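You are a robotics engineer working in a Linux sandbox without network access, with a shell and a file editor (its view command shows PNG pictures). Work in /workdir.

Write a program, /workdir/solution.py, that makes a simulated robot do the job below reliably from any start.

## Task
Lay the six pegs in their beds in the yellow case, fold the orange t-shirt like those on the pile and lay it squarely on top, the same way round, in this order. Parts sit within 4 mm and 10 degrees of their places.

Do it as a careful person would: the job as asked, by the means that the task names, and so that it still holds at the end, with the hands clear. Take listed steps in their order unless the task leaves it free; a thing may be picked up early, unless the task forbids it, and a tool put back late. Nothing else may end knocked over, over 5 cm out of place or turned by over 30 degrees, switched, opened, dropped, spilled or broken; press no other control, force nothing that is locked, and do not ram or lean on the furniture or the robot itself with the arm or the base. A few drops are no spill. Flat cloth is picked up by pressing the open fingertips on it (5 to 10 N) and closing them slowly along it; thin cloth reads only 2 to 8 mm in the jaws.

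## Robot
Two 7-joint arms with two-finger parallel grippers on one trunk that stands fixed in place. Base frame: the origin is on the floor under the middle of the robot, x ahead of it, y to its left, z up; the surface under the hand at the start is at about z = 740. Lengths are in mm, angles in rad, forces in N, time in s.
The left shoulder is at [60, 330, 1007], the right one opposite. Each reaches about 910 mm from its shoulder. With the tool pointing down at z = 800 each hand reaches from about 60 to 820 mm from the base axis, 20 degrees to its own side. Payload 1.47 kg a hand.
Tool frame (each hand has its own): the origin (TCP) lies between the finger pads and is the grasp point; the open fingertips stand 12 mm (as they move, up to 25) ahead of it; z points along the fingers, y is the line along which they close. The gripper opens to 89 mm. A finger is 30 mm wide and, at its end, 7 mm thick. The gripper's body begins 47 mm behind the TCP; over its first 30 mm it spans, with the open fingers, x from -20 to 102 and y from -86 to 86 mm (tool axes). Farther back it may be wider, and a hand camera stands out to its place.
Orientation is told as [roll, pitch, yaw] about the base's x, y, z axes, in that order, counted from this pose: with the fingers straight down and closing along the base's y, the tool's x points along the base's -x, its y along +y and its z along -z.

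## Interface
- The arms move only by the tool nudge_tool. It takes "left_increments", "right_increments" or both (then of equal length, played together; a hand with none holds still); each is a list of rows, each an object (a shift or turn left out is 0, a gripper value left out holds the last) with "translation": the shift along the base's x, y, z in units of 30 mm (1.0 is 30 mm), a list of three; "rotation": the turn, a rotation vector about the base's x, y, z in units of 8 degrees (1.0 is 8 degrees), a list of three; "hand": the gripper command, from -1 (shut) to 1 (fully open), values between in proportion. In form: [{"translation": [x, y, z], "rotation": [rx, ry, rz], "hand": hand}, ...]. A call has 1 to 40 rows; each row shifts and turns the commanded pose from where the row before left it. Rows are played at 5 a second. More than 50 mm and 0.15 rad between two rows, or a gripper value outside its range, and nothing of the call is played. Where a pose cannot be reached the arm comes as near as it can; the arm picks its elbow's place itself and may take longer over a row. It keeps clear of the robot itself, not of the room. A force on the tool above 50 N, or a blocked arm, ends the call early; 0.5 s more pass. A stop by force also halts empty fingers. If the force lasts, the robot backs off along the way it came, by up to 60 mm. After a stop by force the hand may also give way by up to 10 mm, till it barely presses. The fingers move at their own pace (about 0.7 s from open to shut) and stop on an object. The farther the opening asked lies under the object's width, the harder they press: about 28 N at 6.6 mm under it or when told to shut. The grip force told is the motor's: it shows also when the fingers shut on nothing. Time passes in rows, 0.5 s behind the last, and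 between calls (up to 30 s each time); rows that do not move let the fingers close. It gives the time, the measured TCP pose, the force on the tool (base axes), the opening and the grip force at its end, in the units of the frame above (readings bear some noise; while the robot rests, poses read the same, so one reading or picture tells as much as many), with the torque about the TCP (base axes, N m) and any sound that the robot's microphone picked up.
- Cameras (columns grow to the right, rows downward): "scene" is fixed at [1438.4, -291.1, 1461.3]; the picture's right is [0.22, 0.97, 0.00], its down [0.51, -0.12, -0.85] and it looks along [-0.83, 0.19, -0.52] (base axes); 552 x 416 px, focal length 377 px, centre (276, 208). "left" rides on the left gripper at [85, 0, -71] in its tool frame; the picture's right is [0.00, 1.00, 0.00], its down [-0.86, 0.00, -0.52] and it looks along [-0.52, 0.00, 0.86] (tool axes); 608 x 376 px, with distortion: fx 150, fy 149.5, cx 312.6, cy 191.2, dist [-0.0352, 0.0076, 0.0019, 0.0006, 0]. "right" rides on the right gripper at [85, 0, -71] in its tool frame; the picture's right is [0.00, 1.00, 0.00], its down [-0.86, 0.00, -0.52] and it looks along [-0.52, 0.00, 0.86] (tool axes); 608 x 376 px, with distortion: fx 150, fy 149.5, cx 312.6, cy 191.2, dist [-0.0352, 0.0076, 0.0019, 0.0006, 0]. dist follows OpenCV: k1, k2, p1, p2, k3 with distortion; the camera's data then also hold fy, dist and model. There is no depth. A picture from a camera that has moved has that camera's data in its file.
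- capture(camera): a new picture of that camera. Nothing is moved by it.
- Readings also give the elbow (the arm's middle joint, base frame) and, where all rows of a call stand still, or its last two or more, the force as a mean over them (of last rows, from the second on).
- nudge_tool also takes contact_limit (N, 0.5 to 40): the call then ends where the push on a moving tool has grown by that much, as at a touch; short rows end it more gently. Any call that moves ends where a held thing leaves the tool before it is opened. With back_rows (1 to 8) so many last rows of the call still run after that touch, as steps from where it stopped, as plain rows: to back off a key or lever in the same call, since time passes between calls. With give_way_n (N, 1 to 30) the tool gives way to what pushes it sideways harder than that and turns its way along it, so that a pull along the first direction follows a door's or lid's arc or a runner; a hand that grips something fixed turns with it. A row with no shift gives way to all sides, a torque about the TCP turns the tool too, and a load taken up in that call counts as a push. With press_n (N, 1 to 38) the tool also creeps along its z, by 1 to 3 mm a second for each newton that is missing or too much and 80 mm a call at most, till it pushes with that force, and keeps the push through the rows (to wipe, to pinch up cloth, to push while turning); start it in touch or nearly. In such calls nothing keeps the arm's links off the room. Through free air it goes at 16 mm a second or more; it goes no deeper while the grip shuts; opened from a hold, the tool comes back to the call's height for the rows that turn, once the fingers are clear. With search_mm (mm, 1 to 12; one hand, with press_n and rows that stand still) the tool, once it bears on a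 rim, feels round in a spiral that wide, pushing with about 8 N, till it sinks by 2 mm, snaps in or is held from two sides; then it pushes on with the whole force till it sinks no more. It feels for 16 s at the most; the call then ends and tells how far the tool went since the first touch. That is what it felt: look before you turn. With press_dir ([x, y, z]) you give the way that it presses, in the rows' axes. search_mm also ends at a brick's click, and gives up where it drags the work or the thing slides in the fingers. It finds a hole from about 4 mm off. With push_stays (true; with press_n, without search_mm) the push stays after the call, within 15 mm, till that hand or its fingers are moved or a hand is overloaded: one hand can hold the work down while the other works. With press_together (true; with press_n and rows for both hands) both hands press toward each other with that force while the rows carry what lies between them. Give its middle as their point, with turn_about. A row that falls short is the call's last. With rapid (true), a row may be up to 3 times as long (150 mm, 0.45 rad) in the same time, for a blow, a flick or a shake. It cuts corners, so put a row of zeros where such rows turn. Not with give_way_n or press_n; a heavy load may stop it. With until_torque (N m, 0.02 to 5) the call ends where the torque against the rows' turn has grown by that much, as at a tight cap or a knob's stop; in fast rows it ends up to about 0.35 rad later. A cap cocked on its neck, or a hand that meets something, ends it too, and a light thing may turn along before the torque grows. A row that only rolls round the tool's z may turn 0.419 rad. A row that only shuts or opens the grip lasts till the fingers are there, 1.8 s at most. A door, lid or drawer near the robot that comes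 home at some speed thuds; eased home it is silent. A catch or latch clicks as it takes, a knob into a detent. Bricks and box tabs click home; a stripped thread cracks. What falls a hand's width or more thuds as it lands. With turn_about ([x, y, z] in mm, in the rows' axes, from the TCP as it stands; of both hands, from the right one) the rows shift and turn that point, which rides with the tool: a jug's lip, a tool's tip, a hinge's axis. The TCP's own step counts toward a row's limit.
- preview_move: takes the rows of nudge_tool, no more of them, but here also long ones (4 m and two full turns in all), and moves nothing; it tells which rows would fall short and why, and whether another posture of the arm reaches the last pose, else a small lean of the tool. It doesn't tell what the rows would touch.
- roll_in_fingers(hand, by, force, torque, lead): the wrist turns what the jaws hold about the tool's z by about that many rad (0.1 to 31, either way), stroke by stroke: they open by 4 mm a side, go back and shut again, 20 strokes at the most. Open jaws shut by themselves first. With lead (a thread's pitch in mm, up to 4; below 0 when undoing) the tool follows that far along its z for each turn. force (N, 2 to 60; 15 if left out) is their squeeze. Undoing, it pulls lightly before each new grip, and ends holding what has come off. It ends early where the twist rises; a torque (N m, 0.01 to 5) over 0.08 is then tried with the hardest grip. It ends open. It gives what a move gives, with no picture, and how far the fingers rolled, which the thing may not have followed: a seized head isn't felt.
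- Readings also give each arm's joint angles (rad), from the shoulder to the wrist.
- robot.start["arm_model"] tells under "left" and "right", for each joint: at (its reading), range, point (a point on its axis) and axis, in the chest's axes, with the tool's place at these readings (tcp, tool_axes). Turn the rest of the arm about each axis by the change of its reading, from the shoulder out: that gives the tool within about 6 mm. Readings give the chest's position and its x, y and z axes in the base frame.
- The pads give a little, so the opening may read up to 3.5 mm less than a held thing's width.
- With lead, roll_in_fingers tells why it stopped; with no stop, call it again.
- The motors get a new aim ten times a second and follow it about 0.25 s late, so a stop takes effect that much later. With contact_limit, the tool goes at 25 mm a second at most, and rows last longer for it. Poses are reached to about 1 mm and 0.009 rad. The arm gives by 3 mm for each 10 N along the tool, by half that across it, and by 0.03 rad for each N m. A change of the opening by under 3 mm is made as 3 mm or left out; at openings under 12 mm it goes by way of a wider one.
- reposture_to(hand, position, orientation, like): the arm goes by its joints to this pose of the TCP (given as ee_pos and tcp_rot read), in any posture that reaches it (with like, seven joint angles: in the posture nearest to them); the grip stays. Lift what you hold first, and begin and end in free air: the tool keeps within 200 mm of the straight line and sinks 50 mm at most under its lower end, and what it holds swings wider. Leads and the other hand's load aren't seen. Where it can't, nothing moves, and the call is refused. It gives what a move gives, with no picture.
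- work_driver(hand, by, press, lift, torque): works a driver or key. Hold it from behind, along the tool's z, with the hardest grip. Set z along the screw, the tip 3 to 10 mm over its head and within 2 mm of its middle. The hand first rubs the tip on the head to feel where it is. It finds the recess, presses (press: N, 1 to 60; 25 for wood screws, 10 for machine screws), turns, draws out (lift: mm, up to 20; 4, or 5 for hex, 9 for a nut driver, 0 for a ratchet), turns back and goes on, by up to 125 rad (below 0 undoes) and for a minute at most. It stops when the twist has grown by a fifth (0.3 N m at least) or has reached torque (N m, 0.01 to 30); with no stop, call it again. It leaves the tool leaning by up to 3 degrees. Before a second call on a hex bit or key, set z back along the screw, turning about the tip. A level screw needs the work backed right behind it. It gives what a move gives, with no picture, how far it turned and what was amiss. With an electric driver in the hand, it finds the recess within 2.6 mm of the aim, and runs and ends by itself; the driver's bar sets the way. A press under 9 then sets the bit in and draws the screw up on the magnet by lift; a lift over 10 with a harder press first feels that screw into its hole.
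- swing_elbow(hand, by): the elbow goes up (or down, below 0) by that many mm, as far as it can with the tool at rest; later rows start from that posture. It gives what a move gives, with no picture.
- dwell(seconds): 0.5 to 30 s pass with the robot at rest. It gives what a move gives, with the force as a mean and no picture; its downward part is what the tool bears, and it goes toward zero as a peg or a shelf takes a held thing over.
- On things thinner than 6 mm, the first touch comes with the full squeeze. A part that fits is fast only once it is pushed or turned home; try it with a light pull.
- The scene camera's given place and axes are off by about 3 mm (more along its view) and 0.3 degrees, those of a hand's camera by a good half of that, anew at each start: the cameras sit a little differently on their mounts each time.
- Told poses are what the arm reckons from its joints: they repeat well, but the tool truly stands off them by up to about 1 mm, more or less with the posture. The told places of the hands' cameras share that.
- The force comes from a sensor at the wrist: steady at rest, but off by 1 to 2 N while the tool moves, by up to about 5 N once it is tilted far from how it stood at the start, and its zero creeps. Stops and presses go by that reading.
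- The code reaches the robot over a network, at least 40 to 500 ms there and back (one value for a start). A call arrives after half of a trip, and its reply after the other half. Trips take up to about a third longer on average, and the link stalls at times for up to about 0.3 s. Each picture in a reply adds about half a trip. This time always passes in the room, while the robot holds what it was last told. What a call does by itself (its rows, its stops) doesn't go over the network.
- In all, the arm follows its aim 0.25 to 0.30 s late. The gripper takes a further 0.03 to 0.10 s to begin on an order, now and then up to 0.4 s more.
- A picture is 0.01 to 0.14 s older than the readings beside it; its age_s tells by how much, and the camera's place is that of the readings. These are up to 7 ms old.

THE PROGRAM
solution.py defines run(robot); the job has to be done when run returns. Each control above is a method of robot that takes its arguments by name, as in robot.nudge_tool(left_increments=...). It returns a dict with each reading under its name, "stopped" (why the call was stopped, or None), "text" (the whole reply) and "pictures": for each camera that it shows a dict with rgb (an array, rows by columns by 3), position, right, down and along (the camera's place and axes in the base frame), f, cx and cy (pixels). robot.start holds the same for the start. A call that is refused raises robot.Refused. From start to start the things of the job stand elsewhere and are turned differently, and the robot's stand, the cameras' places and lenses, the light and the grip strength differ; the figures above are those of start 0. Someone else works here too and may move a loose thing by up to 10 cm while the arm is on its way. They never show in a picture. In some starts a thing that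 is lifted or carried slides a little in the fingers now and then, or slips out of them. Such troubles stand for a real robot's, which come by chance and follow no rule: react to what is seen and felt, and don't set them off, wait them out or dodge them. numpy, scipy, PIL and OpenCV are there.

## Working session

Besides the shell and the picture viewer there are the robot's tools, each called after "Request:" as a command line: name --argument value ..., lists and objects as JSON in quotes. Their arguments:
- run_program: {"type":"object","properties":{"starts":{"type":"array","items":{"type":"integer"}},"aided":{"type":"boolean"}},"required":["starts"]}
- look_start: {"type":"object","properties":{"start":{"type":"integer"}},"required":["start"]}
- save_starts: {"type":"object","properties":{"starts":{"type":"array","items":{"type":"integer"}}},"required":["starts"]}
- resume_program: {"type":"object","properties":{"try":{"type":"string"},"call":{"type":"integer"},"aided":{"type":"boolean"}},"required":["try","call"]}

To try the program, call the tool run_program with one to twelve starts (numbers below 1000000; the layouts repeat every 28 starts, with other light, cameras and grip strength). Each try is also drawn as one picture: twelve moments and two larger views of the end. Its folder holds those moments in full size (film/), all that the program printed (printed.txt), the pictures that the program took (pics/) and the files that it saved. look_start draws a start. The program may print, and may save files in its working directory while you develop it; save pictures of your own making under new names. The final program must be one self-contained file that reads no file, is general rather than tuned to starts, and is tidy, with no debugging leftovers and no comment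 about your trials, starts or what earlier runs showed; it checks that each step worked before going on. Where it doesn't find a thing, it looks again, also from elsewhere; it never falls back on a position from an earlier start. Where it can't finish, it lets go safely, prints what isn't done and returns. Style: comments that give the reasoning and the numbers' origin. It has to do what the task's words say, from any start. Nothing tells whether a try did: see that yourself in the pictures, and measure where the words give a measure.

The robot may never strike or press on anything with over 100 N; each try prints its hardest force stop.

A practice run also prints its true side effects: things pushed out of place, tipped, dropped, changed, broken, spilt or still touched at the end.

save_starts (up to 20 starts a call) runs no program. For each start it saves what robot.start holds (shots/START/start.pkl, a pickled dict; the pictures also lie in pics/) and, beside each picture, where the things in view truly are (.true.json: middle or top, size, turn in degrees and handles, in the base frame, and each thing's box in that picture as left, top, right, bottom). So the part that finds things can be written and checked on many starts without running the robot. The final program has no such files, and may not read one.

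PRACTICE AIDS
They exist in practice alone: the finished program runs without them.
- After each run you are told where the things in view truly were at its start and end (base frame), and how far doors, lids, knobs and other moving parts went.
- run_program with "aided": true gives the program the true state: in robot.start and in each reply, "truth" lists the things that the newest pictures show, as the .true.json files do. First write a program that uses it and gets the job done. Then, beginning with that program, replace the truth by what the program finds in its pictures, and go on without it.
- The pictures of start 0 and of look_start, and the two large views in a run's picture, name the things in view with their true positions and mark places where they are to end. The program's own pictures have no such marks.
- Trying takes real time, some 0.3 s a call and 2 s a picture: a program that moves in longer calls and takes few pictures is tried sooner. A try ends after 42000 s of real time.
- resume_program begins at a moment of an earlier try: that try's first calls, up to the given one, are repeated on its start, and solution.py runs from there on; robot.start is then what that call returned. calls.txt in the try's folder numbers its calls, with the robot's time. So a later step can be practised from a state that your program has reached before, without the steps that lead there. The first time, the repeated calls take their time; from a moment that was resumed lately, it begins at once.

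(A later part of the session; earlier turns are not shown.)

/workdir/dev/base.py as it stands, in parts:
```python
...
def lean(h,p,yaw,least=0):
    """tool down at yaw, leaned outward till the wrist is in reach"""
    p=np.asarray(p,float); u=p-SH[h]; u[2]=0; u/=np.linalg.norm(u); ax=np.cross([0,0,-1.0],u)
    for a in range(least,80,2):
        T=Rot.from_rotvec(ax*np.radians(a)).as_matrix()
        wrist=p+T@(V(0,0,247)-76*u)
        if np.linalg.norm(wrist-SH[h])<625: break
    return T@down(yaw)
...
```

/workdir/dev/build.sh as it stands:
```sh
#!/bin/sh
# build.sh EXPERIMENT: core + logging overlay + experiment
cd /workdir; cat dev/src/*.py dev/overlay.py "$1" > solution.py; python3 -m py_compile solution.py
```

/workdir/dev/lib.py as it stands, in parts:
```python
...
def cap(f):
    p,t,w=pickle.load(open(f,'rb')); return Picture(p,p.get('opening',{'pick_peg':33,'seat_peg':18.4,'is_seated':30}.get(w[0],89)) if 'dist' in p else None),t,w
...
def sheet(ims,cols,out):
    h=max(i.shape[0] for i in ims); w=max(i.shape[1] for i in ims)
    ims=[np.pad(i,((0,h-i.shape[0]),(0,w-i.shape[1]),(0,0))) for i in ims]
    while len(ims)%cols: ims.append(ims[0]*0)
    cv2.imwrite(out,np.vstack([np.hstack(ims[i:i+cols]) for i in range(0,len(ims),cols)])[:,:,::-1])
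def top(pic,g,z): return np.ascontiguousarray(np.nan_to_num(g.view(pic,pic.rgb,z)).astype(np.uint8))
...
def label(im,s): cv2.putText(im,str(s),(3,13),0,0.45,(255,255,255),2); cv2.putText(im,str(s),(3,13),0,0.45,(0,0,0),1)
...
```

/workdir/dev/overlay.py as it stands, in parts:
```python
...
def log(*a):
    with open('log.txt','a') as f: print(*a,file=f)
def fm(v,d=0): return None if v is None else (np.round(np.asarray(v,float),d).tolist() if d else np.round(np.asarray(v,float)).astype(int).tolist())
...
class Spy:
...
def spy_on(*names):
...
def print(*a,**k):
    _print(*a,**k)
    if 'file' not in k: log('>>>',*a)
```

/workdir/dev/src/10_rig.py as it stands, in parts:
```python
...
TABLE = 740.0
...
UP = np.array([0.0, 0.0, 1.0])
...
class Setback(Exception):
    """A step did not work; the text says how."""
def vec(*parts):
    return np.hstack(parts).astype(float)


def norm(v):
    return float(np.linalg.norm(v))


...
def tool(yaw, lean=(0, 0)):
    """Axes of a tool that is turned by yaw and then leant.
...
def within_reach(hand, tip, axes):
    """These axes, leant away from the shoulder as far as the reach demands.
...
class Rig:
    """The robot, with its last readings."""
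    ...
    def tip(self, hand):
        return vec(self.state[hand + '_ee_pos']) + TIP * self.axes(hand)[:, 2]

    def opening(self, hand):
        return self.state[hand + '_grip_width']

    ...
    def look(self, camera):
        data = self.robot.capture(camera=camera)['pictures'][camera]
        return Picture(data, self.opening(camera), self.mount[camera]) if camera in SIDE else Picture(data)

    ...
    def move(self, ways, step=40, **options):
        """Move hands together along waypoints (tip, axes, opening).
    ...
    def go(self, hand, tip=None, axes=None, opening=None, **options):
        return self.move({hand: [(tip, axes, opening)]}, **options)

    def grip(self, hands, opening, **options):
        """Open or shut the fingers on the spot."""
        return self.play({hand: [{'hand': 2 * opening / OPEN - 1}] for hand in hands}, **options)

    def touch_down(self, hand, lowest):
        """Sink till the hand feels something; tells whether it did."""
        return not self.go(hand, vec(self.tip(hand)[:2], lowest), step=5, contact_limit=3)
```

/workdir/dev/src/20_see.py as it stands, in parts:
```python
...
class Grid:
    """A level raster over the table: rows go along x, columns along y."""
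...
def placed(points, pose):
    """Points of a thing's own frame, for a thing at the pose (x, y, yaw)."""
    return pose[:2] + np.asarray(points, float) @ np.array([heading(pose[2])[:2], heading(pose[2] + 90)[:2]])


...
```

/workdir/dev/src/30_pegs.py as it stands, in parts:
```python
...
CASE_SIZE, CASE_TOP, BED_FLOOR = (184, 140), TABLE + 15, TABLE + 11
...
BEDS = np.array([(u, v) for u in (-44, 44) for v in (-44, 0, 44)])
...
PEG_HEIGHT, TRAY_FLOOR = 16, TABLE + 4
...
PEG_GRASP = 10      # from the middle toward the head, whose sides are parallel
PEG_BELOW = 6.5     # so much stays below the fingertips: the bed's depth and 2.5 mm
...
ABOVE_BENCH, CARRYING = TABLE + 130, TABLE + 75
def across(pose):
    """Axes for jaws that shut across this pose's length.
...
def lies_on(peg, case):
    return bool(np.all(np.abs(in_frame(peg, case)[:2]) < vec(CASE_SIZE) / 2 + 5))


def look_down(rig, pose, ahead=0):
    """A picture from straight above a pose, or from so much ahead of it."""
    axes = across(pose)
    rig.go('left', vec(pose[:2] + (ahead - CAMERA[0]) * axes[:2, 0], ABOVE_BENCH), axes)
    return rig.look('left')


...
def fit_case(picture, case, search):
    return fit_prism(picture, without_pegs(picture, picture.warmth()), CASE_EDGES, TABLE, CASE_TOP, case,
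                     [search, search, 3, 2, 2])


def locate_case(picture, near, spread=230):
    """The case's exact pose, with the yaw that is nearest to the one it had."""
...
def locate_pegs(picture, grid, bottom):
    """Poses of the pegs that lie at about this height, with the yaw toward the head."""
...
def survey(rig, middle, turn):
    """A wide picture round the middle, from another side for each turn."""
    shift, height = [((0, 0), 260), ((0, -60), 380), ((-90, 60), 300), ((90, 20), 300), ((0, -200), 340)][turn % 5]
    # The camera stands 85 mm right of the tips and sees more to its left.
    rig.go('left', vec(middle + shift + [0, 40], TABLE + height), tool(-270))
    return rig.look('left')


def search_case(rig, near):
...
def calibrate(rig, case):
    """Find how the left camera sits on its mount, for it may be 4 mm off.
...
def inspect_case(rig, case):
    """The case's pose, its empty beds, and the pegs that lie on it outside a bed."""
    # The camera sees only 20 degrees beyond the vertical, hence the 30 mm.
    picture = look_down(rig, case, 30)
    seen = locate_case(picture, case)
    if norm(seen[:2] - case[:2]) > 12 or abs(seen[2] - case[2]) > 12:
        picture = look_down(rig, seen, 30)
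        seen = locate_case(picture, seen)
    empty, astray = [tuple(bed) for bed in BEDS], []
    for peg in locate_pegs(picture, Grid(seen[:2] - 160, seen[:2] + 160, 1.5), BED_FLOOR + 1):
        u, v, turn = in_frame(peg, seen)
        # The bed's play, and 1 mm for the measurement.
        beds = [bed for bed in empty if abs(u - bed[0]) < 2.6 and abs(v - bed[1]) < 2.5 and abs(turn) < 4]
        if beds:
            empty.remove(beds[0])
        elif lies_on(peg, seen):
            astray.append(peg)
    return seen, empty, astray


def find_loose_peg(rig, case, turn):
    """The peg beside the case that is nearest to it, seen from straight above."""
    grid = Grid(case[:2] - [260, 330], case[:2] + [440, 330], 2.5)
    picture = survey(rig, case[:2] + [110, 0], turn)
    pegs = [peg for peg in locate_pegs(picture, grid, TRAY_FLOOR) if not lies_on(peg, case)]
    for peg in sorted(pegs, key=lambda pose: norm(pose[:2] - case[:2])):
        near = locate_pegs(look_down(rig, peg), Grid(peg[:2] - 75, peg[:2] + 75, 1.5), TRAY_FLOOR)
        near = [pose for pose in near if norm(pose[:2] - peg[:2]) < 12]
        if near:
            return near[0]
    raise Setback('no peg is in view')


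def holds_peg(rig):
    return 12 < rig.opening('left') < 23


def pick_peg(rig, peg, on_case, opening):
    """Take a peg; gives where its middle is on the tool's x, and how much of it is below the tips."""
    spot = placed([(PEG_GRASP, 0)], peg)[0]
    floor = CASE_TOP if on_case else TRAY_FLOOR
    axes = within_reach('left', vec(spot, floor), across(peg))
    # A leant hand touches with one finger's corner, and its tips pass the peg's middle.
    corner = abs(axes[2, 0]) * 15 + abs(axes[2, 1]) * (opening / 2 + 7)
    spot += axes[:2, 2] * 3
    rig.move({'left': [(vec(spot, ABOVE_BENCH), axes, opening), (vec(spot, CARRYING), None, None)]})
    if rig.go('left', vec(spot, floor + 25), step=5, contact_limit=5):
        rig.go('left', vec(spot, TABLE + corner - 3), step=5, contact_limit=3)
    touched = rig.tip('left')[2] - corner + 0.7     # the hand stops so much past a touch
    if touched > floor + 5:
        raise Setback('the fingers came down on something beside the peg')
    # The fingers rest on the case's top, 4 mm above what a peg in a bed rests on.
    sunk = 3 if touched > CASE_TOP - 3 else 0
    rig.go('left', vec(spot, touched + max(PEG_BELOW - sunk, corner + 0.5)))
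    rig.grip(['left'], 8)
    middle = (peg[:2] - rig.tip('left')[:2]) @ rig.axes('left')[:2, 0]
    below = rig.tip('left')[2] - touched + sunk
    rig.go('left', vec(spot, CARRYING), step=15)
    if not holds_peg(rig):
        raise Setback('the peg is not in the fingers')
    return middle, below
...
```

```bash
cd /workdir; python3 - <<'EOF'
s=open('dev/src/30_pegs.py').read()
i=s.index('def find_loose_peg'); 
s=s[:i]+'''def find_loose_peg(rig, case, turn):
    """A peg beside the case, seen from straight above: the nearest, or after setbacks another."""
    grid = Grid(case[:2] - [260, 330], case[:2] + [440, 330], 2.5)
    picture = survey(rig, case[:2] + [110, 0], turn)
    pegs = sorted((peg for peg in locate_pegs(picture, grid, TRAY_FLOOR) if not lies_on(peg, case)),
                  key=lambda peg: peg[0])
    for peg in np.roll(pegs, -turn, axis=0):
        near = locate_pegs(look_down(rig, peg), Grid(peg[:2] - 75, peg[:2] + 75, 1.5), TRAY_FLOOR)
        near = [pose for pose in near if norm(pose[:2] - peg[:2]) < 12]
        if near:
            return near[0]
    raise Setback('no peg is in view')


def holds_peg(rig):
    return 12 < rig.opening('left') < 23


def pick_peg(rig, peg, on_case, opening):
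    """Take a peg; gives the hand's axes and the way from its tips to the middle of the peg's underside."""
    floor = CASE_TOP if on_case else TRAY_FLOOR
    spot = placed([(PEG_GRASP, 0)], peg)[0]
    axes = within_reach('left', vec(spot, floor), across(peg))
    # A leant hand touches with one finger's corner, and its tips pass the peg's middle.
    corner = abs(axes[2, 0]) * 15 + abs(axes[2, 1]) * (opening / 2 + 7)
    spot += axes[:2, 2] * 2
    rig.move({'left': [(vec(spot, ABOVE_BENCH), axes, opening), (vec(spot, CARRYING), None, None)]})
    if rig.go('left', vec(spot, floor + 25), step=5, contact_limit=5):
        rig.go('left', vec(spot, TABLE + corner - 3), step=5, contact_limit=3)
    touched = rig.tip('left')[2] - corner
    if touched + corner > floor + 10.5:
        if touched < floor + 20:
            rig.grip(['left'], 42)      # drags aside a peg that lies too close
        raise Setback('the fingers came down on something beside the peg')
    # On the case the fingers touch 4 mm above what a peg in a bed rests on.
    ground = touched - 3 if on_case and touched > CASE_TOP - 4 else min(touched, floor + 1)
    rig.go('left', vec(spot, max(ground + PEG_BELOW + 0.4 * corner, touched + corner + 1)))
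    rig.grip(['left'], 8)
    # The fingers centre the peg between them, so only its place along them can differ.
    along = across(peg)[:2, 0]
    offset = vec(peg[:2] - spot + along * (along @ (spot - rig.tip('left')[:2])), ground - rig.tip('left')[2])
    rig.go('left', vec(spot, CARRYING), step=15)
    if not holds_peg(rig):
        raise Setback('the peg is not in the fingers')
    level = across(peg).T
    return level @ axes, level @ offset


def feel_for_bed(rig, seat, axes):
    """Lower the peg, a little off if need be, till it sinks in; tells whether it may be let go."""
    if not rig.go('left', seat + 12 * UP, axes, step=5, contact_limit=5):
        return False
    for along, aside in ((0, 0), (0, 1.3), (0, -1.3), (1.9, 0), (-1.9, 0), (1.9, 1.3), (-1.9, -1.3), (0, 0)):
        rig.go('left', seat + 7.5 * UP + axes[:, 0] * along + axes[:, 1] * aside, axes)
        if not rig.touch_down('left', seat[2] - 5):
            return False
        # On the bed's rim the peg stands 4 mm high.
        if rig.tip('left')[2] - seat[2] < 2.8:
            break
    # A peg that has tilted in the fingers stands high anywhere; the next inspection decides.
    return True


def seat_peg(rig, case, bed, lean, offset):
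    """Lay the held peg in its bed. The hand keeps its lean, which keeps the peg level."""
    for attempt in range(4):
        axes = across(case) @ lean
        seat = vec(placed([bed], case)[0], BED_FLOOR) - across(case) @ offset
        rig.go('left', vec(seat[:2], CARRYING), axes, step=30)
        if not holds_peg(rig):
            raise Setback('the peg slipped out')
        # From here the hand hides half of the case: enough to tell whether it was moved.
        seen, _, share = fit_case(rig.look('left'), case, 4)
        if attempt > 1 or (share > 0.7 and norm(seen - case) < 4):
            if feel_for_bed(rig, seat, axes) or (attempt > 1 and rig.tip('left')[2] < seat[2] + 25):
                rig.grip(['left'], 26)
                return
            rig.go('left', vec(rig.tip('left')[:2], CARRYING), step=15)
        case = locate_case(look_down(rig, case, 30), case)
    raise Setback('the peg does not go into its bed')


def return_peg(rig, peg):
    """A peg that is still in the hand is set down where it lay, not dropped."""
    if holds_peg(rig):
        rig.go('left', vec(rig.tip('left')[:2], CARRYING), step=15)
        rig.go('left', vec(peg[:2], CARRYING), across(peg), step=30)
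        rig.touch_down('left', TABLE)
        rig.grip(['left'], 28)


def lay_pegs(rig):
    """Fill the beds one by one; the case is inspected before and after each peg."""
    case, setbacks = search_case(rig, vec(520, 220, 0)), 0
    for _ in range(26):
        peg = None
        try:
            if not rig.mount['left'].any():
                calibrate(rig, case)
            case, empty, astray = inspect_case(rig, case)
            if not empty:
                return case
            # A peg astray goes into the nearest bed. Else those by the bench come
            # first: they get the near pegs, for which the hand need not lean.
            if astray:
                peg = astray[setbacks % len(astray)]
                bed = min(empty, key=lambda b: norm(placed([b], case)[0] - peg[:2]))
            else:
                peg = find_loose_peg(rig, case, setbacks)
                bed = max(empty, key=lambda b: placed([b], case)[0][1])
            # The gaps between pegs are 25 mm wide and a finger is 7 thick.
            seat_peg(rig, case, bed, *pick_peg(rig, peg, bool(astray), 27 if astray or setbacks else 30))
            rig.go('left', vec(rig.tip('left')[:2], ABOVE_BENCH), step=20)
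            setbacks = 0
        except Setback as setback:
            print('Trying again:', setback)
            setbacks += 1
            if peg is not None:
                return_peg(rig, peg)
                rig.go('left', vec(rig.tip('left')[:2], ABOVE_BENCH), step=20)
            case = search_case(rig, case)
    raise Setback('not all the pegs lie in their beds')


'''
s=s.replace("[tuple(bed) for bed in BEDS]","BEDS.tolist()")
open('dev/src/30_pegs.py','w').write(s)
EOF
cat > dev/x_pegs.py <<'EOF'
spy_on('locate_case','locate_pegs','inspect_case','pick_peg','feel_for_bed')
def run(robot):
    rig=Rig(Spy(robot))
    rig.move({'left':[(vec(500,270,1050),tool(-270),None)],'right':[(vec(480,-330,1080),tool(-180),None)]})
    try: lay_pegs(rig)
    except Setback as s: print('Not done:',s)
    log('mount',fm(rig.mount['left'],1))
    rig.go('left',vec(450,330,1050),tool(-180))
    for p,y in (((560,-430,1050),-180),((620,-480,1000),-180),((520,-330,1050),-270),((520,-130,1050),-270)):
        rig.go('right',vec(p),tool(y)); rig.look('right')
    rig.look('scene')
EOF
dev/build.sh dev/x_pegs.py
```

```text
(no output)
```

Request:
run_program --starts '[17,12,8,1,24]' --aided true

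```text
start 17: the program ran to its end; ended at 351 s after 205 calls; force stops 0; side effects: none; picture: runs/019_start17/film.png
truly, at the start (base frame, mm): yellow peg case middle [531.0, 293.0, 747.0], turned -19.0 degrees; blue storm peg middle [722.0, 209.0, 752.0], turned 97.0 degrees; blue storm peg middle [721.0, 303.0, 752.0], turned 84.0 degrees; blue storm peg middle [766.0, 209.0, 752.0], turned -85.0 degrees; blue storm peg middle [765.0, 303.0, 752.0], turned -95.0 degrees; blue storm peg middle [810.0, 209.0, 752.0], turned 95.0 degrees; blue storm peg middle [809.0, 304.0, 752.0], turned 86.0 degrees; orange t-shirt middle [481.0, -450.0, 778.0], its own corners (two of the hem, then the upper outer ends) [[578.0, -418.0, 747.0], [486.0, -414.0, 745.0], [413.0, -377.0, 748.0], [516.0, -545.0, 745.0]], the middle of its top edge [387.0, -490.0, 755.0], 23% lying open; peg tray middle [765.0, 256.0, 746.0], turned 91.0 degrees; small white clothes basket middle [480.0, -460.0, 785.0], turned 90.0 degrees
truly, at the end (base frame, mm): yellow peg case middle [531.0, 293.0, 747.0], turned -19.0 degrees; blue storm peg middle [587.0, 320.0, 759.0], turned 161.0 degrees; blue storm peg middle [504.0, 348.0, 759.0], turned 161.0 degrees; blue storm peg middle [571.0, 278.0, 759.0], turned -19.0 degrees; blue storm peg middle [489.0, 306.0, 759.0], turned -19.0 degrees; blue storm peg middle [475.0, 265.0, 759.0], turned 161.0 degrees; blue storm peg middle [558.0, 237.0, 759.0], turned 160.0 degrees; orange t-shirt middle [481.0, -450.0, 778.0], its own corners (two of the hem, then the upper outer ends) [[578.0, -418.0, 747.0], [486.0, -414.0, 745.0], [413.0, -377.0, 748.0], [516.0, -545.0, 745.0]], the middle of its top edge [387.0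, -490.0, 755.0], 23% lying open; small white clothes basket middle [480.0, -460.0, 785.0], turned 90.0 degrees
truly, parts that move: kitchen scale tare button slides from 0 (shut) to 2 (open) mm: -0 at the start, -0 to -0 on the way, -0 at the end
Trying again: the peg is not in the fingers
Trying again: the peg is not in the fingers
Trying again: the peg is not in the fingers
Trying again: the peg is not in the fingers

start 12: the program ran to its end; ended at 241 s after 147 calls; force stops 0; side effects: none; picture: runs/019_start12/film.png
truly, at the start (base frame, mm): yellow peg case middle [489.0, 119.0, 747.0], turned 140.0 degrees; blue storm peg middle [695.0, 100.0, 752.0], turned 99.0 degrees; blue storm peg middle [691.0, 194.0, 752.0], turned 86.0 degrees; blue storm peg middle [739.0, 102.0, 752.0], turned -83.0 degrees; blue storm peg middle [735.0, 196.0, 752.0], turned -93.0 degrees; blue storm peg middle [783.0, 104.0, 752.0], turned 97.0 degrees; blue storm peg middle [779.0, 198.0, 752.0], turned 88.0 degrees; orange t-shirt middle [420.0, -550.0, 778.0], its own corners (two of the hem, then the upper outer ends) [[518.0, -523.0, 747.0], [426.0, -515.0, 745.0], [355.0, -475.0, 748.0], [449.0, -647.0, 745.0]], the middle of its top edge [324.0, -586.0, 755.0], 23% lying open; laundry soap bar middle [530.0, 640.0, 875.0], turned -160.0 degrees; kitchen scale middle [760.0, 720.0, 869.0], turned 0.0 degrees; kitchen scale tare button middle [815.0, 634.0, 879.0], slid to -0.0 (shut 0.0, open 2.0); small white clothes basket middle [418.0, -561.0, 785.0], turned 87.0 degrees
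truly, at the end (base frame, mm): yellow peg case middle [489.0, 119.0, 747.0], turned 140.0 degrees; blue storm peg middle [455.0, 147.0, 759.0], turned 140.0 degrees; blue storm peg middle [485.0, 180.0, 761.0], turned 140.0 degrees; blue storm peg middle [427.0, 114.0, 759.0], turned -41.0 degrees; blue storm peg middle [551.0, 124.0, 759.0], turned -40.0 degrees; blue storm peg middle [496.0, 58.0, 759.0], turned 140.0 degrees; blue storm peg middle [524.0, 91.0, 759.0], turned 140.0 degrees; orange t-shirt middle [420.0, -550.0, 778.0], its own corners (two of the hem, then the upper outer ends) [[518.0, -523.0, 747.0], [426.0, -515.0, 745.0], [355.0, -475.0, 748.0], [449.0, -647.0, 745.0]], the middle of its top edge [324.0, -586.0, 755.0], 23% lying open; laundry soap bar middle [530.0, 640.0, 875.0], turned -160.0 degrees
truly, parts that move: kitchen scale tare button slides from 0 (shut) to 2 (open) mm: -0 at the start, -0 to -0 on the way, -0 at the end
Trying again: the peg slipped out

start 8: the program ran to its end; ended at 266 s after 148 calls; force stops 0; side effects: none; picture: runs/019_start8/film.png
truly, at the start (base frame, mm): yellow peg case middle [588.0, 186.0, 747.0], turned 94.0 degrees; blue storm peg middle [720.0, 229.0, 752.0], turned 89.0 degrees; blue storm peg middle [732.0, 323.0, 752.0], turned 76.0 degrees; blue storm peg middle [764.0, 223.0, 752.0], turned -93.0 degrees; blue storm peg middle [776.0, 317.0, 752.0], turned -103.0 degrees; blue storm peg middle [808.0, 218.0, 752.0], turned 87.0 degrees; blue storm peg middle [820.0, 311.0, 752.0], turned 78.0 degrees; orange t-shirt middle [471.0, -420.0, 778.0], its own corners (two of the hem, then the upper outer ends) [[568.0, -391.0, 747.0], [476.0, -385.0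, 745.0], [404.0, -346.0, 748.0], [502.0, -516.0, 745.0]], the middle of its top edge [375.0, -458.0, 755.0], 23% lying open; laundry soap bar middle [580.0, 740.0, 875.0], turned -160.0 degrees; small white clothes basket middle [469.0, -431.0, 785.0], turned 88.0 degrees
truly, at the end (base frame, mm): yellow peg case middle [588.0, 186.0, 747.0], turned 94.0 degrees; blue storm peg middle [630.0, 232.0, 759.0], turned 94.0 degrees; blue storm peg middle [585.0, 230.0, 759.0], turned 94.0 degrees; blue storm peg middle [541.0, 227.0, 759.0], turned -86.0 degrees; blue storm peg middle [636.0, 145.0, 759.0], turned -85.0 degrees; blue storm peg middle [592.0, 141.0, 759.0], turned 94.0 degrees; blue storm peg middle [548.0, 139.0, 759.0], turned 95.0 degrees; orange t-shirt middle [471.0, -420.0, 778.0], its own corners (two of the hem, then the upper outer ends) [[568.0, -391.0, 747.0], [476.0, -385.0, 745.0], [404.0, -346.0, 748.0], [502.0, -516.0, 745.0]], the middle of its top edge [375.0, -458.0, 755.0], 23% lying open; small white clothes basket middle [469.0, -431.0, 785.0], turned 88.0 degrees
truly, parts that move: kitchen scale tare button slides from 0 (shut) to 2 (open) mm: -0 at the start, -0 to -0 on the way, -0 at the end
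Trying again: the peg is not in the fingers

start 1: the program ran to its end; ended at 227 s after 133 calls; force stops 0; side effects: none; picture: runs/019_start1/film.png
truly, at the start (base frame, mm): yellow peg case middle [515.0, 281.0, 747.0], turned -174.0 degrees; blue storm peg middle [682.0, 315.0, 752.0], turned 86.0 degrees; blue storm peg middle [699.0, 408.0, 752.0], turned 73.0 degrees; blue storm peg middle [725.0, 307.0, 752.0], turned -96.0 degrees; blue storm peg middle [742.0, 400.0, 752.0], turned -106.0 degrees; blue storm peg middle [768.0, 299.0, 752.0], turned 84.0 degrees; blue storm peg middle [785.0, 392.0, 752.0], turned 75.0 degrees; orange t-shirt middle [431.0, -350.0, 778.0], its own corners (two of the hem, then the upper outer ends) [[528.0, -318.0, 747.0], [436.0, -314.0, 745.0], [363.0, -277.0, 748.0], [466.0, -445.0, 745.0]], the middle of its top edge [337.0, -390.0, 755.0], 23% lying open; laundry soap bar middle [530.0, 840.0, 875.0], turned -160.0 degrees
truly, at the end (base frame, mm): yellow peg case middle [515.0, 281.0, 747.0], turned -174.0 degrees; blue storm peg middle [555.0, 329.0, 759.0], turned -174.0 degrees; blue storm peg middle [467.0, 321.0, 759.0], turned -174.0 degrees; blue storm peg middle [559.0, 285.0, 759.0], turned 5.0 degrees; blue storm peg middle [472.0, 277.0, 759.0], turned 5.0 degrees; blue storm peg middle [563.0, 242.0, 759.0], turned -174.0 degrees; blue storm peg middle [476.0, 233.0, 759.0], turned -174.0 degrees; orange t-shirt middle [431.0, -350.0, 778.0], its own corners (two of the hem, then the upper outer ends) [[528.0, -318.0, 747.0], [436.0, -314.0, 745.0], [363.0, -277.0, 748.0], [466.0, -445.0, 745.0]], the middle of its top edge [337.0, -390.0, 755.0], 23% lying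 open; small white clothes basket middle [430.0, -360.0, 785.0], turned 90.0 degrees; folded blue t-shirt middle [702.0, -378.0, 776.0], turned 94.0 degrees; peg tray middle [734.0, 354.0, 746.0], turned 80.0 degrees; folded green t-shirt middle [697.0, -376.0, 756.0], turned 93.0 degrees; t-shirt pile board middle [697.0, -376.0, 743.0], turned 94.0 degrees
truly, parts that move: kitchen scale tare button slides from 0 (shut) to 2 (open) mm: -0 at the start, -0 to -0 on the way, -0 at the end

start 24: the program ran to its end; ended at 243 s after 148 calls; force stops 0; side effects: none; picture: runs/019_start24/film.png
truly, at the start (base frame, mm): yellow peg case middle [509.0, 132.0, 747.0], turned 78.0 degrees; blue storm peg middle [675.0, 120.0, 752.0], turned 98.0 degrees; blue storm peg middle [672.0, 214.0, 752.0], turned 85.0 degrees; blue storm peg middle [719.0, 121.0, 752.0], turned -84.0 degrees; blue storm peg middle [716.0, 215.0, 752.0], turned -94.0 degrees; blue storm peg middle [763.0, 123.0, 752.0], turned 96.0 degrees; blue storm peg middle [760.0, 217.0, 752.0], turned 87.0 degrees; orange t-shirt middle [432.0, -549.0, 778.0], its own corners (two of the hem, then the upper outer ends) [[528.0, -518.0, 747.0], [436.0, -514.0, 745.0], [363.0, -477.0, 748.0], [466.0, -645.0, 745.0]], the middle of its top edge [337.0, -590.0, 755.0], 23% lying open; laundry soap bar middle [530.0, 640.0, 875.0], turned -160.0 degrees; kitchen scale middle [760.0, 720.0, 869.0], turned 0.0 degrees; kitchen scale tare button middle [815.0, 634.0, 879.0], slid to -0.0 (shut 0.0, open 2.0)
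truly, at the end (base frame, mm): yellow peg case middle [509.0, 132.0, 747.0], turned 78.0 degrees; blue storm peg middle [561.0, 165.0, 759.0], turned 78.0 degrees; blue storm peg middle [475.0, 183.0, 759.0], turned 79.0 degrees; blue storm peg middle [457.0, 97.0, 759.0], turned -103.0 degrees; blue storm peg middle [519.0, 175.0, 759.0], turned -102.0 degrees; blue storm peg middle [542.0, 78.0, 759.0], turned 78.0 degrees; blue storm peg middle [499.0, 88.0, 759.0], turned 78.0 degrees; orange t-shirt middle [432.0, -549.0, 778.0], its own corners (two of the hem, then the upper outer ends) [[528.0, -518.0, 747.0], [436.0, -514.0, 745.0], [363.0, -477.0, 748.0], [466.0, -645.0, 745.0]], the middle of its top edge [337.0, -590.0, 755.0], 23% lying open; laundry soap bar middle [530.0, 640.0, 875.0], turned -160.0 degrees
truly, parts that move: kitchen scale tare button slides from 0 (shut) to 2 (open) mm: -0 at the start, -0 to -0 on the way, -0 at the end
Trying again: the peg is not in the fingers
```

```bash
cd /workdir; python3 - <<'EOF'
exec(open('dev/lib.py').read())
for st in (17,12,8,1,24):
    L=open(f'runs/019_start{st}/log.txt').read().split('\n')
    out=[]
    for l in L:
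        if 'feel_for_bed' in l and 'TOUCH' in l: out.append(l.split('L=')[1].split(']')[0].split(', ')[2])
        if l.startswith('    pick_peg ['): out.append('\n  pick '+str(eval(l[13:])[1])+' lean%.0f'%np.degrees(np.arccos(eval(l[13:])[0][2][2])))
        if '>>>' in l: out.append('\n  '+l)
    print(st,*out)
EOF
grep -B9 ">>> Trying" runs/019_start17/log.txt | grep "pick_peg\|>>>" | cut -c1-170 | head -40; grep -A28 "pick_peg \[" runs/019_start12/log.txt | sed -n 30,75p | cut -c1-200
```

```text
17 
  pick [9.6, 0.0, 6.4] lean0 781.9 
  pick [9.5, -0.0, 6.3] lean0 787.1 787.0 783.2 
  pick [-9.9, 0.0, 6.4] lean0 783.4 
  pick [-9.6, 0.1, 7.0] lean0 787.4 787.3 783.8 
  >>> Trying again: the peg is not in the fingers 
  pick [10.4, 0.4, 8.4] lean0 784.4 
  >>> Trying again: the peg is not in the fingers 
  >>> Trying again: the peg is not in the fingers 
  >>> Trying again: the peg is not in the fingers 
  pick [10.4, 0.0, 6.4] lean0 785.9 786.7 782.9
12 
  pick [10.0, -0.0, 7.2] lean0 
  >>> Trying again: the peg slipped out 
  pick [10.5, -0.0, 6.5] lean0 787.6 780.6 
  pick [10.6, 0.0, 6.6] lean0 783.6 
  pick [-10.3, 0.0, 6.4] lean0 782.8 
  pick [-10.4, 0.1, 6.8] lean0 784.1 
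  pick [9.9, 0.2, 8.0] lean0 785.1 
  pick [9.0, 0.4, 8.8] lean0 784.5
8 
  pick [9.6, -0.0, 6.1] lean0 782.7 
  pick [9.6, -0.0, 6.9] lean0 782.3 
  pick [-10.3, 0.1, 6.9] lean0 783.7 
  pick [-9.7, 0.1, 7.2] lean0 783.5 
  pick [9.2, 0.4, 9.3] lean0 784.3 
  >>> Trying again: the peg is not in the fingers 
  pick [10.9, -0.0, 6.2] lean0 782.4
1 
  pick [9.7, -0.0, 5.9] lean0 782.9 
  pick [9.5, 0.0, 6.3] lean0 782.2 
  pick [-10.4, -0.0, 5.9] lean0 781.8 
  pick [-10.4, -0.0, 6.2] lean0 782.0 
  pick [10.6, 0.1, 7.0] lean0 783.4 
  pick [10.3, 0.2, 8.1] lean0 784.7
24 
  pick [10.2, -0.0, 6.2] lean0 782.2 
  >>> Trying again: the peg is not in the fingers 
  pick [-9.4, 0.0, 6.6] lean0 782.6 
  pick [10.1, 0.0, 6.0] lean0 783.1 
  pick [-10.2, 0.0, 6.1] lean0 782.8 
  pick [9.9, 0.0, 6.9] lean0 783.3 
  pick [9.5, 0.2, 8.1] lean0 784.0
#98 pick_peg t=171.6 r=4 L=[803.5, 313.5, 838.5] w30.0 g0 [0, 0, 0] 
#99 pick_peg t=174.4 r=5 L=[803.4, 314.4, 794.4] w30.0 g0 [0, 0, 0] 
#100 pick_peg t=176.4 r=4 L=[803.7, 313.7, 772.6] w30.0 g1 [0, 0, 1] row 6 (left hand): TOUCH
#101 pick_peg t=177.4 r=2 L=[803.7, 313.3, 777.1] w30.0 g0 [0, 0, 0] 
#102 pick_peg t=178.6 r=2 L=[803.7, 313.5, 776.9] w8.4 g0 [0, 0, 0] 
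#103 pick_peg t=180.4 r=3 L=[803.9, 313.6, 839.8] w8.4 g0 [0, 0, 0] 
>>> Trying again: the peg is not in the fingers
#132 pick_peg t=229.1 r=4 L=[747.3, 276.9, 838.0] w29.5 g0 [0, 0, 0] 
#133 pick_peg t=231.7 r=4 L=[747.4, 274.9, 794.5] w29.5 g0 [0, 0, 0] 
#134 pick_peg t=234.0 r=6 L=[746.9, 274.8, 769.2] w30.0 g1 [0, 0, 1] row 7 (left hand): TOUCH
#135 pick_peg t=234.9 r=2 L=[748.4, 274.4, 775.5] w29.5 g0 [0, 0, 0] 
#136 pick_peg t=236.1 r=2 L=[748.4, 274.3, 775.4] w18.1 g21 [0, 0, 0] 
#137 pick_peg t=237.6 r=3 L=[748.4, 274.5, 825.9] w7.6 g0 [0, 0, 0] row 4 (left hand): the held thing left the tool
>>> Trying again: the peg is not in the fingers
#147 pick_peg t=255.1 r=5 L=[748.9, 273.6, 841.0] w26.7 g0 [0, 0, 0] 
#148 pick_peg t=257.9 r=6 L=[748.5, 275.2, 793.1] w26.7 g0 [0, 0, 0] 
#149 pick_peg t=260.2 r=6 L=[749.9, 273.5, 769.4] w26.7 g0 [0, 0, 0] row 7 (left hand): TOUCH
#150 pick_peg t=261.1 r=3 L=[748.9, 275.2, 775.2] w26.7 g0 [0, 0, -1] 
#151 pick_peg t=262.3 r=3 L=[749.0, 275.1, 775.3] w18.1 g22 [0, 0, 0] 
#152 pick_peg t=264.2 r=5 L=[748.5, 275.4, 839.9] w7.1 g0 [0, 0, 0] row 5 (left hand): the held thing left the tool
>>> Trying again: the peg is not in the fingers
#162 pick_peg t=282.2 r=4 L=[751.0, 300.7, 840.2] w27.2 g0 [0, 0, 0] 
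#163 pick_peg t=285.0 r=5 L=[750.3, 297.5, 794.1] w27.2 g0 [0, 0, 0] 
#164 pick_peg t=287.3 r=5 L=[749.7, 297.6, 769.4] w27.2 g1 [0, 0, 0] row 7 (left hand): TOUCH
#165 pick_peg t=288.3 r=2 L=[750.7, 298.2, 775.5] w27.2 g0 [0, 0, 0] 
#166 pick_peg t=289.7 r=3 L=[750.6, 298.1, 775.5] w18.1 g19 [0, 0, 0] 
#167 pick_peg t=291.4 r=4 L=[751.1, 297.8, 841.2] w8.8 g0 [0, 0, 0] row 5 (left hand): the held thing left the tool
>>> Trying again: the peg is not in the fingers
#41 look_down t=76.4 r=3 L=[447, 155, 895] w25.9 g0 [0, 0, 0] 
#42 cap left look_down [[518, -523, 747], [426, -515, 745], [355, -475, 748], [449, -647, 745]] [324, -586, 755] 0.23
    locate_case [488.9, 119.1, -40.2]
    locate_pegs [[485.2, 181.1, 141.4]]
    inspect_case [[488.9, 119.1, -40.2], [[-44, -44], [-44, 0], [44, -44], [44, 0], [44, 44]], []]
#43 survey t=79.5 r=5 L=[600.0, 159.0, 1025.1] w25.9 g0 [0, 0, 0] 
#44 cap left survey
    locate_pegs [[781.1, 198.8, 86.9], [784.8, 104.1, 96.4], [741.1, 101.8, 276.9], [697.1, 100.2, 98.4], [736.9, 196.3, 266.4], [482.5, 182.3, 140.5]]
#45 look_down t=83.0 r=7 L=[684.5, 184.3, 896.5] w25.9 g0 [0, 0, 0] 
#46 cap left look_down
    locate_pegs [[740.6, 102.3, 276.6], [695.7, 100.2, 98.4]]
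#47 pick_peg t=85.1 r=3 L=[694.1, 109.3, 839.9] w30.1 g0 [0, 0, 0] 
#48 pick_peg t=87.8 r=5 L=[694.0, 110.3, 793.5] w30.1 g0 [0, 0, 0] 
#49 pick_peg t=89.9 r=4 L=[694.1, 110.5, 770.4] w30.1 g0 [0, 0, 1] row 7 (left hand): TOUCH
#50 pick_peg t=90.8 r=2 L=[694.0, 110.6, 776.4] w30.1 g0 [0, 0, 0] 
#51 pick_peg t=92.8 r=6 L=[694.2, 110.6, 776.6] w17.9 g25 [-1, 0, 2] 
#52 pick_peg t=94.5 r=6 L=[693.9, 110.0, 838.5] w17.9 g25 [0, 0, 0] 
    pick_peg [[[1.0, -0.0, 0.0], [-0.0, 1.0, 0.0], [0.0, 0.0, 1.0]], [10.6, 0.0, 6.6]]
#53 seat_peg t=97.1 r=7 L=[447.3, 154.0, 840.4] w17.9 g24 [0, 0, 0] 
#54 cap left seat_peg
#55 feel_for_bed t=100.1 r=8 L=[447.4, 154.0, 794.2] w17.9 g25 [0, 0, 0] 
#56 feel_for_bed t=101.1 r=3 L=[447.1, 154.5, 791.0] w17.9 g24 [0, 0, 0] 
#57 feel_for_bed t=102.5 r=4 L=[447.6, 154.0, 783.6] w17.9 g24 [1, 0, 0] row 3 (left hand): TOUCH
    feel_for_bed True
#58 seat_peg t=103.6 r=3 L=[447.5, 154.1, 783.6] w25.6 g0 [0, 0, 0] 
#59 lay_pegs t=105.5 r=3 L=[446.8, 154.5, 895.1] w25.9 g0 [0, 0, 0] 
#60 look_down t=106.4 r=2 L=[447, 154, 895] w25.9 g0 [0, 0, 0] 
#61 cap left look_down [[518, -523, 747], [426, -515, 745], [355, -475, 748], [449, -647, 745]] [324, -586, 755] 0.23
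    locate_case [489.1, 119.2, -40.2]
    locate_pegs [[456.3, 147.5, 140.6], [485.7, 181.1, 141.0]]
    inspect_case [[489.1, 119.2, -40.2], [[-44, -44], [44, -44], [44, 0], [44, 44]], []]
#62 survey t=109.6 r=5 L=[599.6, 159.2, 1025.2] w25.6 g0 [0, 0, 0] 
#63 cap left survey
    locate_pegs [[740.7, 101.7, 276.6], [781.0, 199.0, 87.0], [784.7, 104.1, 96.4], [736.9, 196.2, 266.2], [452.5, 148.2, 139.2], [482.6, 182.4, 140.7]]
#64 look_down t=113.5 r=6 L=[742.5, 280.5, 896.3] w25.6 g0 [0, -1, 0] 
#65 cap left look_down
    locate_pegs [[780.6, 198.4, 87.4], [735.6, 196.3, 266.4]]
#66 pick_peg t=116.7 r=5 L=[734.5, 187.1, 839.0] w29.6 g0 [0, 0, 0] 
#67 pick_peg t=119.5 r=5 L=[734.2, 186.1, 794.6] w29.6 g0 [0, 0, 0] 
#68 pick_peg t=121.8 r=5 L=[735.0, 186.5, 769.5] w29.6 g0 [0, 0, 0] row 7 (left hand): TOUCH
#69 pick_peg t=122.8 r=3 L=[734.5, 186.3, 776.0] w29.6 g0 [0, 0, 0] 
#70 pick_peg t=124.1 r=3 L=[734.5, 186.3, 775.9] w17.9 g26 [0, 0, 0] 
#71 pick_peg t=125.8 r=5 L=[734.3, 187.0, 839.4] w17.9 g26 [0, 0, 0] 
    pick_peg [[[1.0, 0.0, 0.0], [0.0, 1.0, 0.0], [0.0, 0.0, 1.0]], [-10.3, 0.0, 6.4]]
#72 seat_peg t=128.0 r=7 L=[559.0, 117.4, 840.5] w17.9 g25 [0, -1, 0] 
#73 cap left seat_peg
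```

```bash
cd /workdir; sed -n 1,60p runs/019_start12/log.txt | grep "pick_peg\|seat_peg\|feel\|>>>" | cut -c1-160; python3 - <<'EOF'
exec(open('dev/lib.py').read())
ims=[]
for st,ns,near in ((12,(16,31,42),None),(17,(131,146,161,176),None)):
  for n in ns:
    fs=sorted(glob.glob(f'runs/019_start{st}/cap_*.pkl')); f=min(fs,key=lambda f:abs(int(f[-7:-4])-n))
    pic,t,w=cap(f)
    p=min([x for x in t if 'storm' in x['name']],key=lambda x:norm(vec(x['centre'][:2])-pic.position[:2])); print(f,w,p)
    g=Grid(vec(p['centre'][:2])-70,vec(p['centre'][:2])+70,0.4); im=top(pic,g,p['centre'][2]+8); label(im,f[14:]); ims.append(im)
sheet(ims,4,'tmp/m1.png')
EOF
```

```text
#14 pick_peg t=34.4 r=3 L=[691.6, 204.4, 840.1] w30.4 g0 [0, 0, 0] 
#15 pick_peg t=37.1 r=5 L=[692.4, 204.7, 793.9] w30.4 g0 [0, 0, 0] 
#16 pick_peg t=39.2 r=5 L=[692.8, 203.7, 769.2] w30.4 g0 [0, 0, 0] row 7 (left hand): TOUCH
#17 pick_peg t=40.1 r=3 L=[691.9, 204.5, 774.6] w30.4 g0 [0, 0, 0] 
#18 pick_peg t=42.0 r=6 L=[692.5, 204.1, 776.4] w17.9 g28 [0, -1, 2] 
#19 pick_peg t=43.9 r=5 L=[692.3, 204.8, 838.5] w17.9 g28 [0, 0, 0] 
    pick_peg [[[1.0, 0.0, 0.0], [0.0, 1.0, 0.0], [0.0, 0.0, 1.0]], [10.0, -0.0, 7.2]]
#20 seat_peg t=46.5 r=6 L=[476.3, 188.3, 839.7] w6.7 g0 [0, 0, 0] row 8 (left hand): the held thing left the tool
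>>> Trying again: the peg slipped out
#26 pick_peg t=55.6 r=4 L=[468.2, 194.1, 839.6] w26.9 g0 [0, -1, 0] 
#27 pick_peg t=57.7 r=3 L=[467.9, 193.8, 805.1] w26.9 g0 [0, 0, 0] 
#28 pick_peg t=59.9 r=4 L=[468.2, 194.5, 780.4] w26.9 g0 [-1, 0, 2] row 7 (left hand): TOUCH
#29 pick_peg t=60.9 r=2 L=[466.7, 194.2, 783.6] w26.9 g0 [0, 0, 0] 
#30 pick_peg t=62.0 r=2 L=[467.0, 194.2, 783.9] w17.9 g25 [0, 0, 0] 
#31 pick_peg t=63.5 r=4 L=[468.6, 194.0, 839.7] w17.9 g25 [0, 0, 0] 
    pick_peg [[[1.0, 0.0, 0.0], [0.0, 1.0, 0.0], [0.0, 0.0, 1.0]], [10.5, -0.0, 6.5]]
#32 seat_peg t=64.4 r=2 L=[475.3, 188.2, 839.7] w17.9 g26 [0, 0, 0] 
#33 cap left seat_peg
#34 feel_for_bed t=67.4 r=9 L=[476.5, 188.5, 794.5] w17.9 g25 [0, 0, 0] 
#35 feel_for_bed t=68.5 r=4 L=[475.6, 187.7, 790.5] w17.9 g25 [0, 0, 0] 
#36 feel_for_bed t=69.7 r=4 L=[475.4, 187.4, 787.6] w17.9 g25 [0, 0, 0] row 3 (left hand): TOUCH
#37 feel_for_bed t=70.6 r=3 L=[475.4, 187.4, 789.9] w17.9 g25 [0, 0, 0] 
#38 feel_for_bed t=72.1 r=5 L=[475.8, 187.4, 780.6] w17.9 g25 [0, 0, 0] row 3 (left hand): TOUCH
    feel_for_bed True
#39 seat_peg t=73.2 r=4 L=[475.8, 187.4, 780.6] w25.9 g0 [0, 0, 0] 
runs/019_start12/cap_013.pkl ['look_down', 'find_loose_peg'] {'name': 'blue storm peg', 'centre': [691.0, 194.0, 752.0], 'size': [76.0, 19.0, 16.0], 'yaw': 86.0, 'tilt': 0, 'foot_top_z': [744.0, 760.0]}
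runs/019_start12/cap_033.pkl ['seat_peg', 'lay_pegs'] {'name': 'blue storm peg', 'centre': [485.0, 179.0, 817.0], 'size': [76.0, 19.0, 16.0], 'yaw': 139.0, 'tilt': 3, 'foot_top_z': [807.0, 827.0]}
runs/019_start12/cap_042.pkl ['look_down', 'inspect_case'] {'name': 'blue storm peg', 'centre': [485.0, 180.0, 761.0], 'size': [76.0, 19.0, 16.0], 'yaw': 140.0, 'tilt': 3, 'foot_top_z': [751.0, 771.0]}
runs/019_start17/cap_131.pkl ['look_down', 'find_loose_peg'] {'name': 'blue storm peg', 'centre': [748.0, 266.0, 752.0], 'size': [76.0, 19.0, 16.0], 'yaw': 85.0, 'tilt': 0, 'foot_top_z': [744.0, 760.0]}
runs/019_start17/cap_146.pkl ['look_down', 'find_loose_peg'] {'name': 'blue storm peg', 'centre': [750.0, 265.0, 752.0], 'size': [76.0, 19.0, 16.0], 'yaw': 86.0, 'tilt': 0, 'foot_top_z': [744.0, 760.0]}
runs/019_start17/cap_161.pkl ['look_down', 'find_loose_peg'] {'name': 'blue storm peg', 'centre': [751.0, 288.0, 752.0], 'size': [76.0, 19.0, 16.0], 'yaw': 87.0, 'tilt': 0, 'foot_top_z': [744.0, 760.0]}
runs/019_start17/cap_176.pkl ['look_down', 'find_loose_peg'] {'name': 'blue storm peg', 'centre': [752.0, 312.0, 752.0], 'size': [76.0, 19.0, 16.0], 'yaw': 89.0, 'tilt': 0, 'foot_top_z': [744.0, 760.0]}
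```

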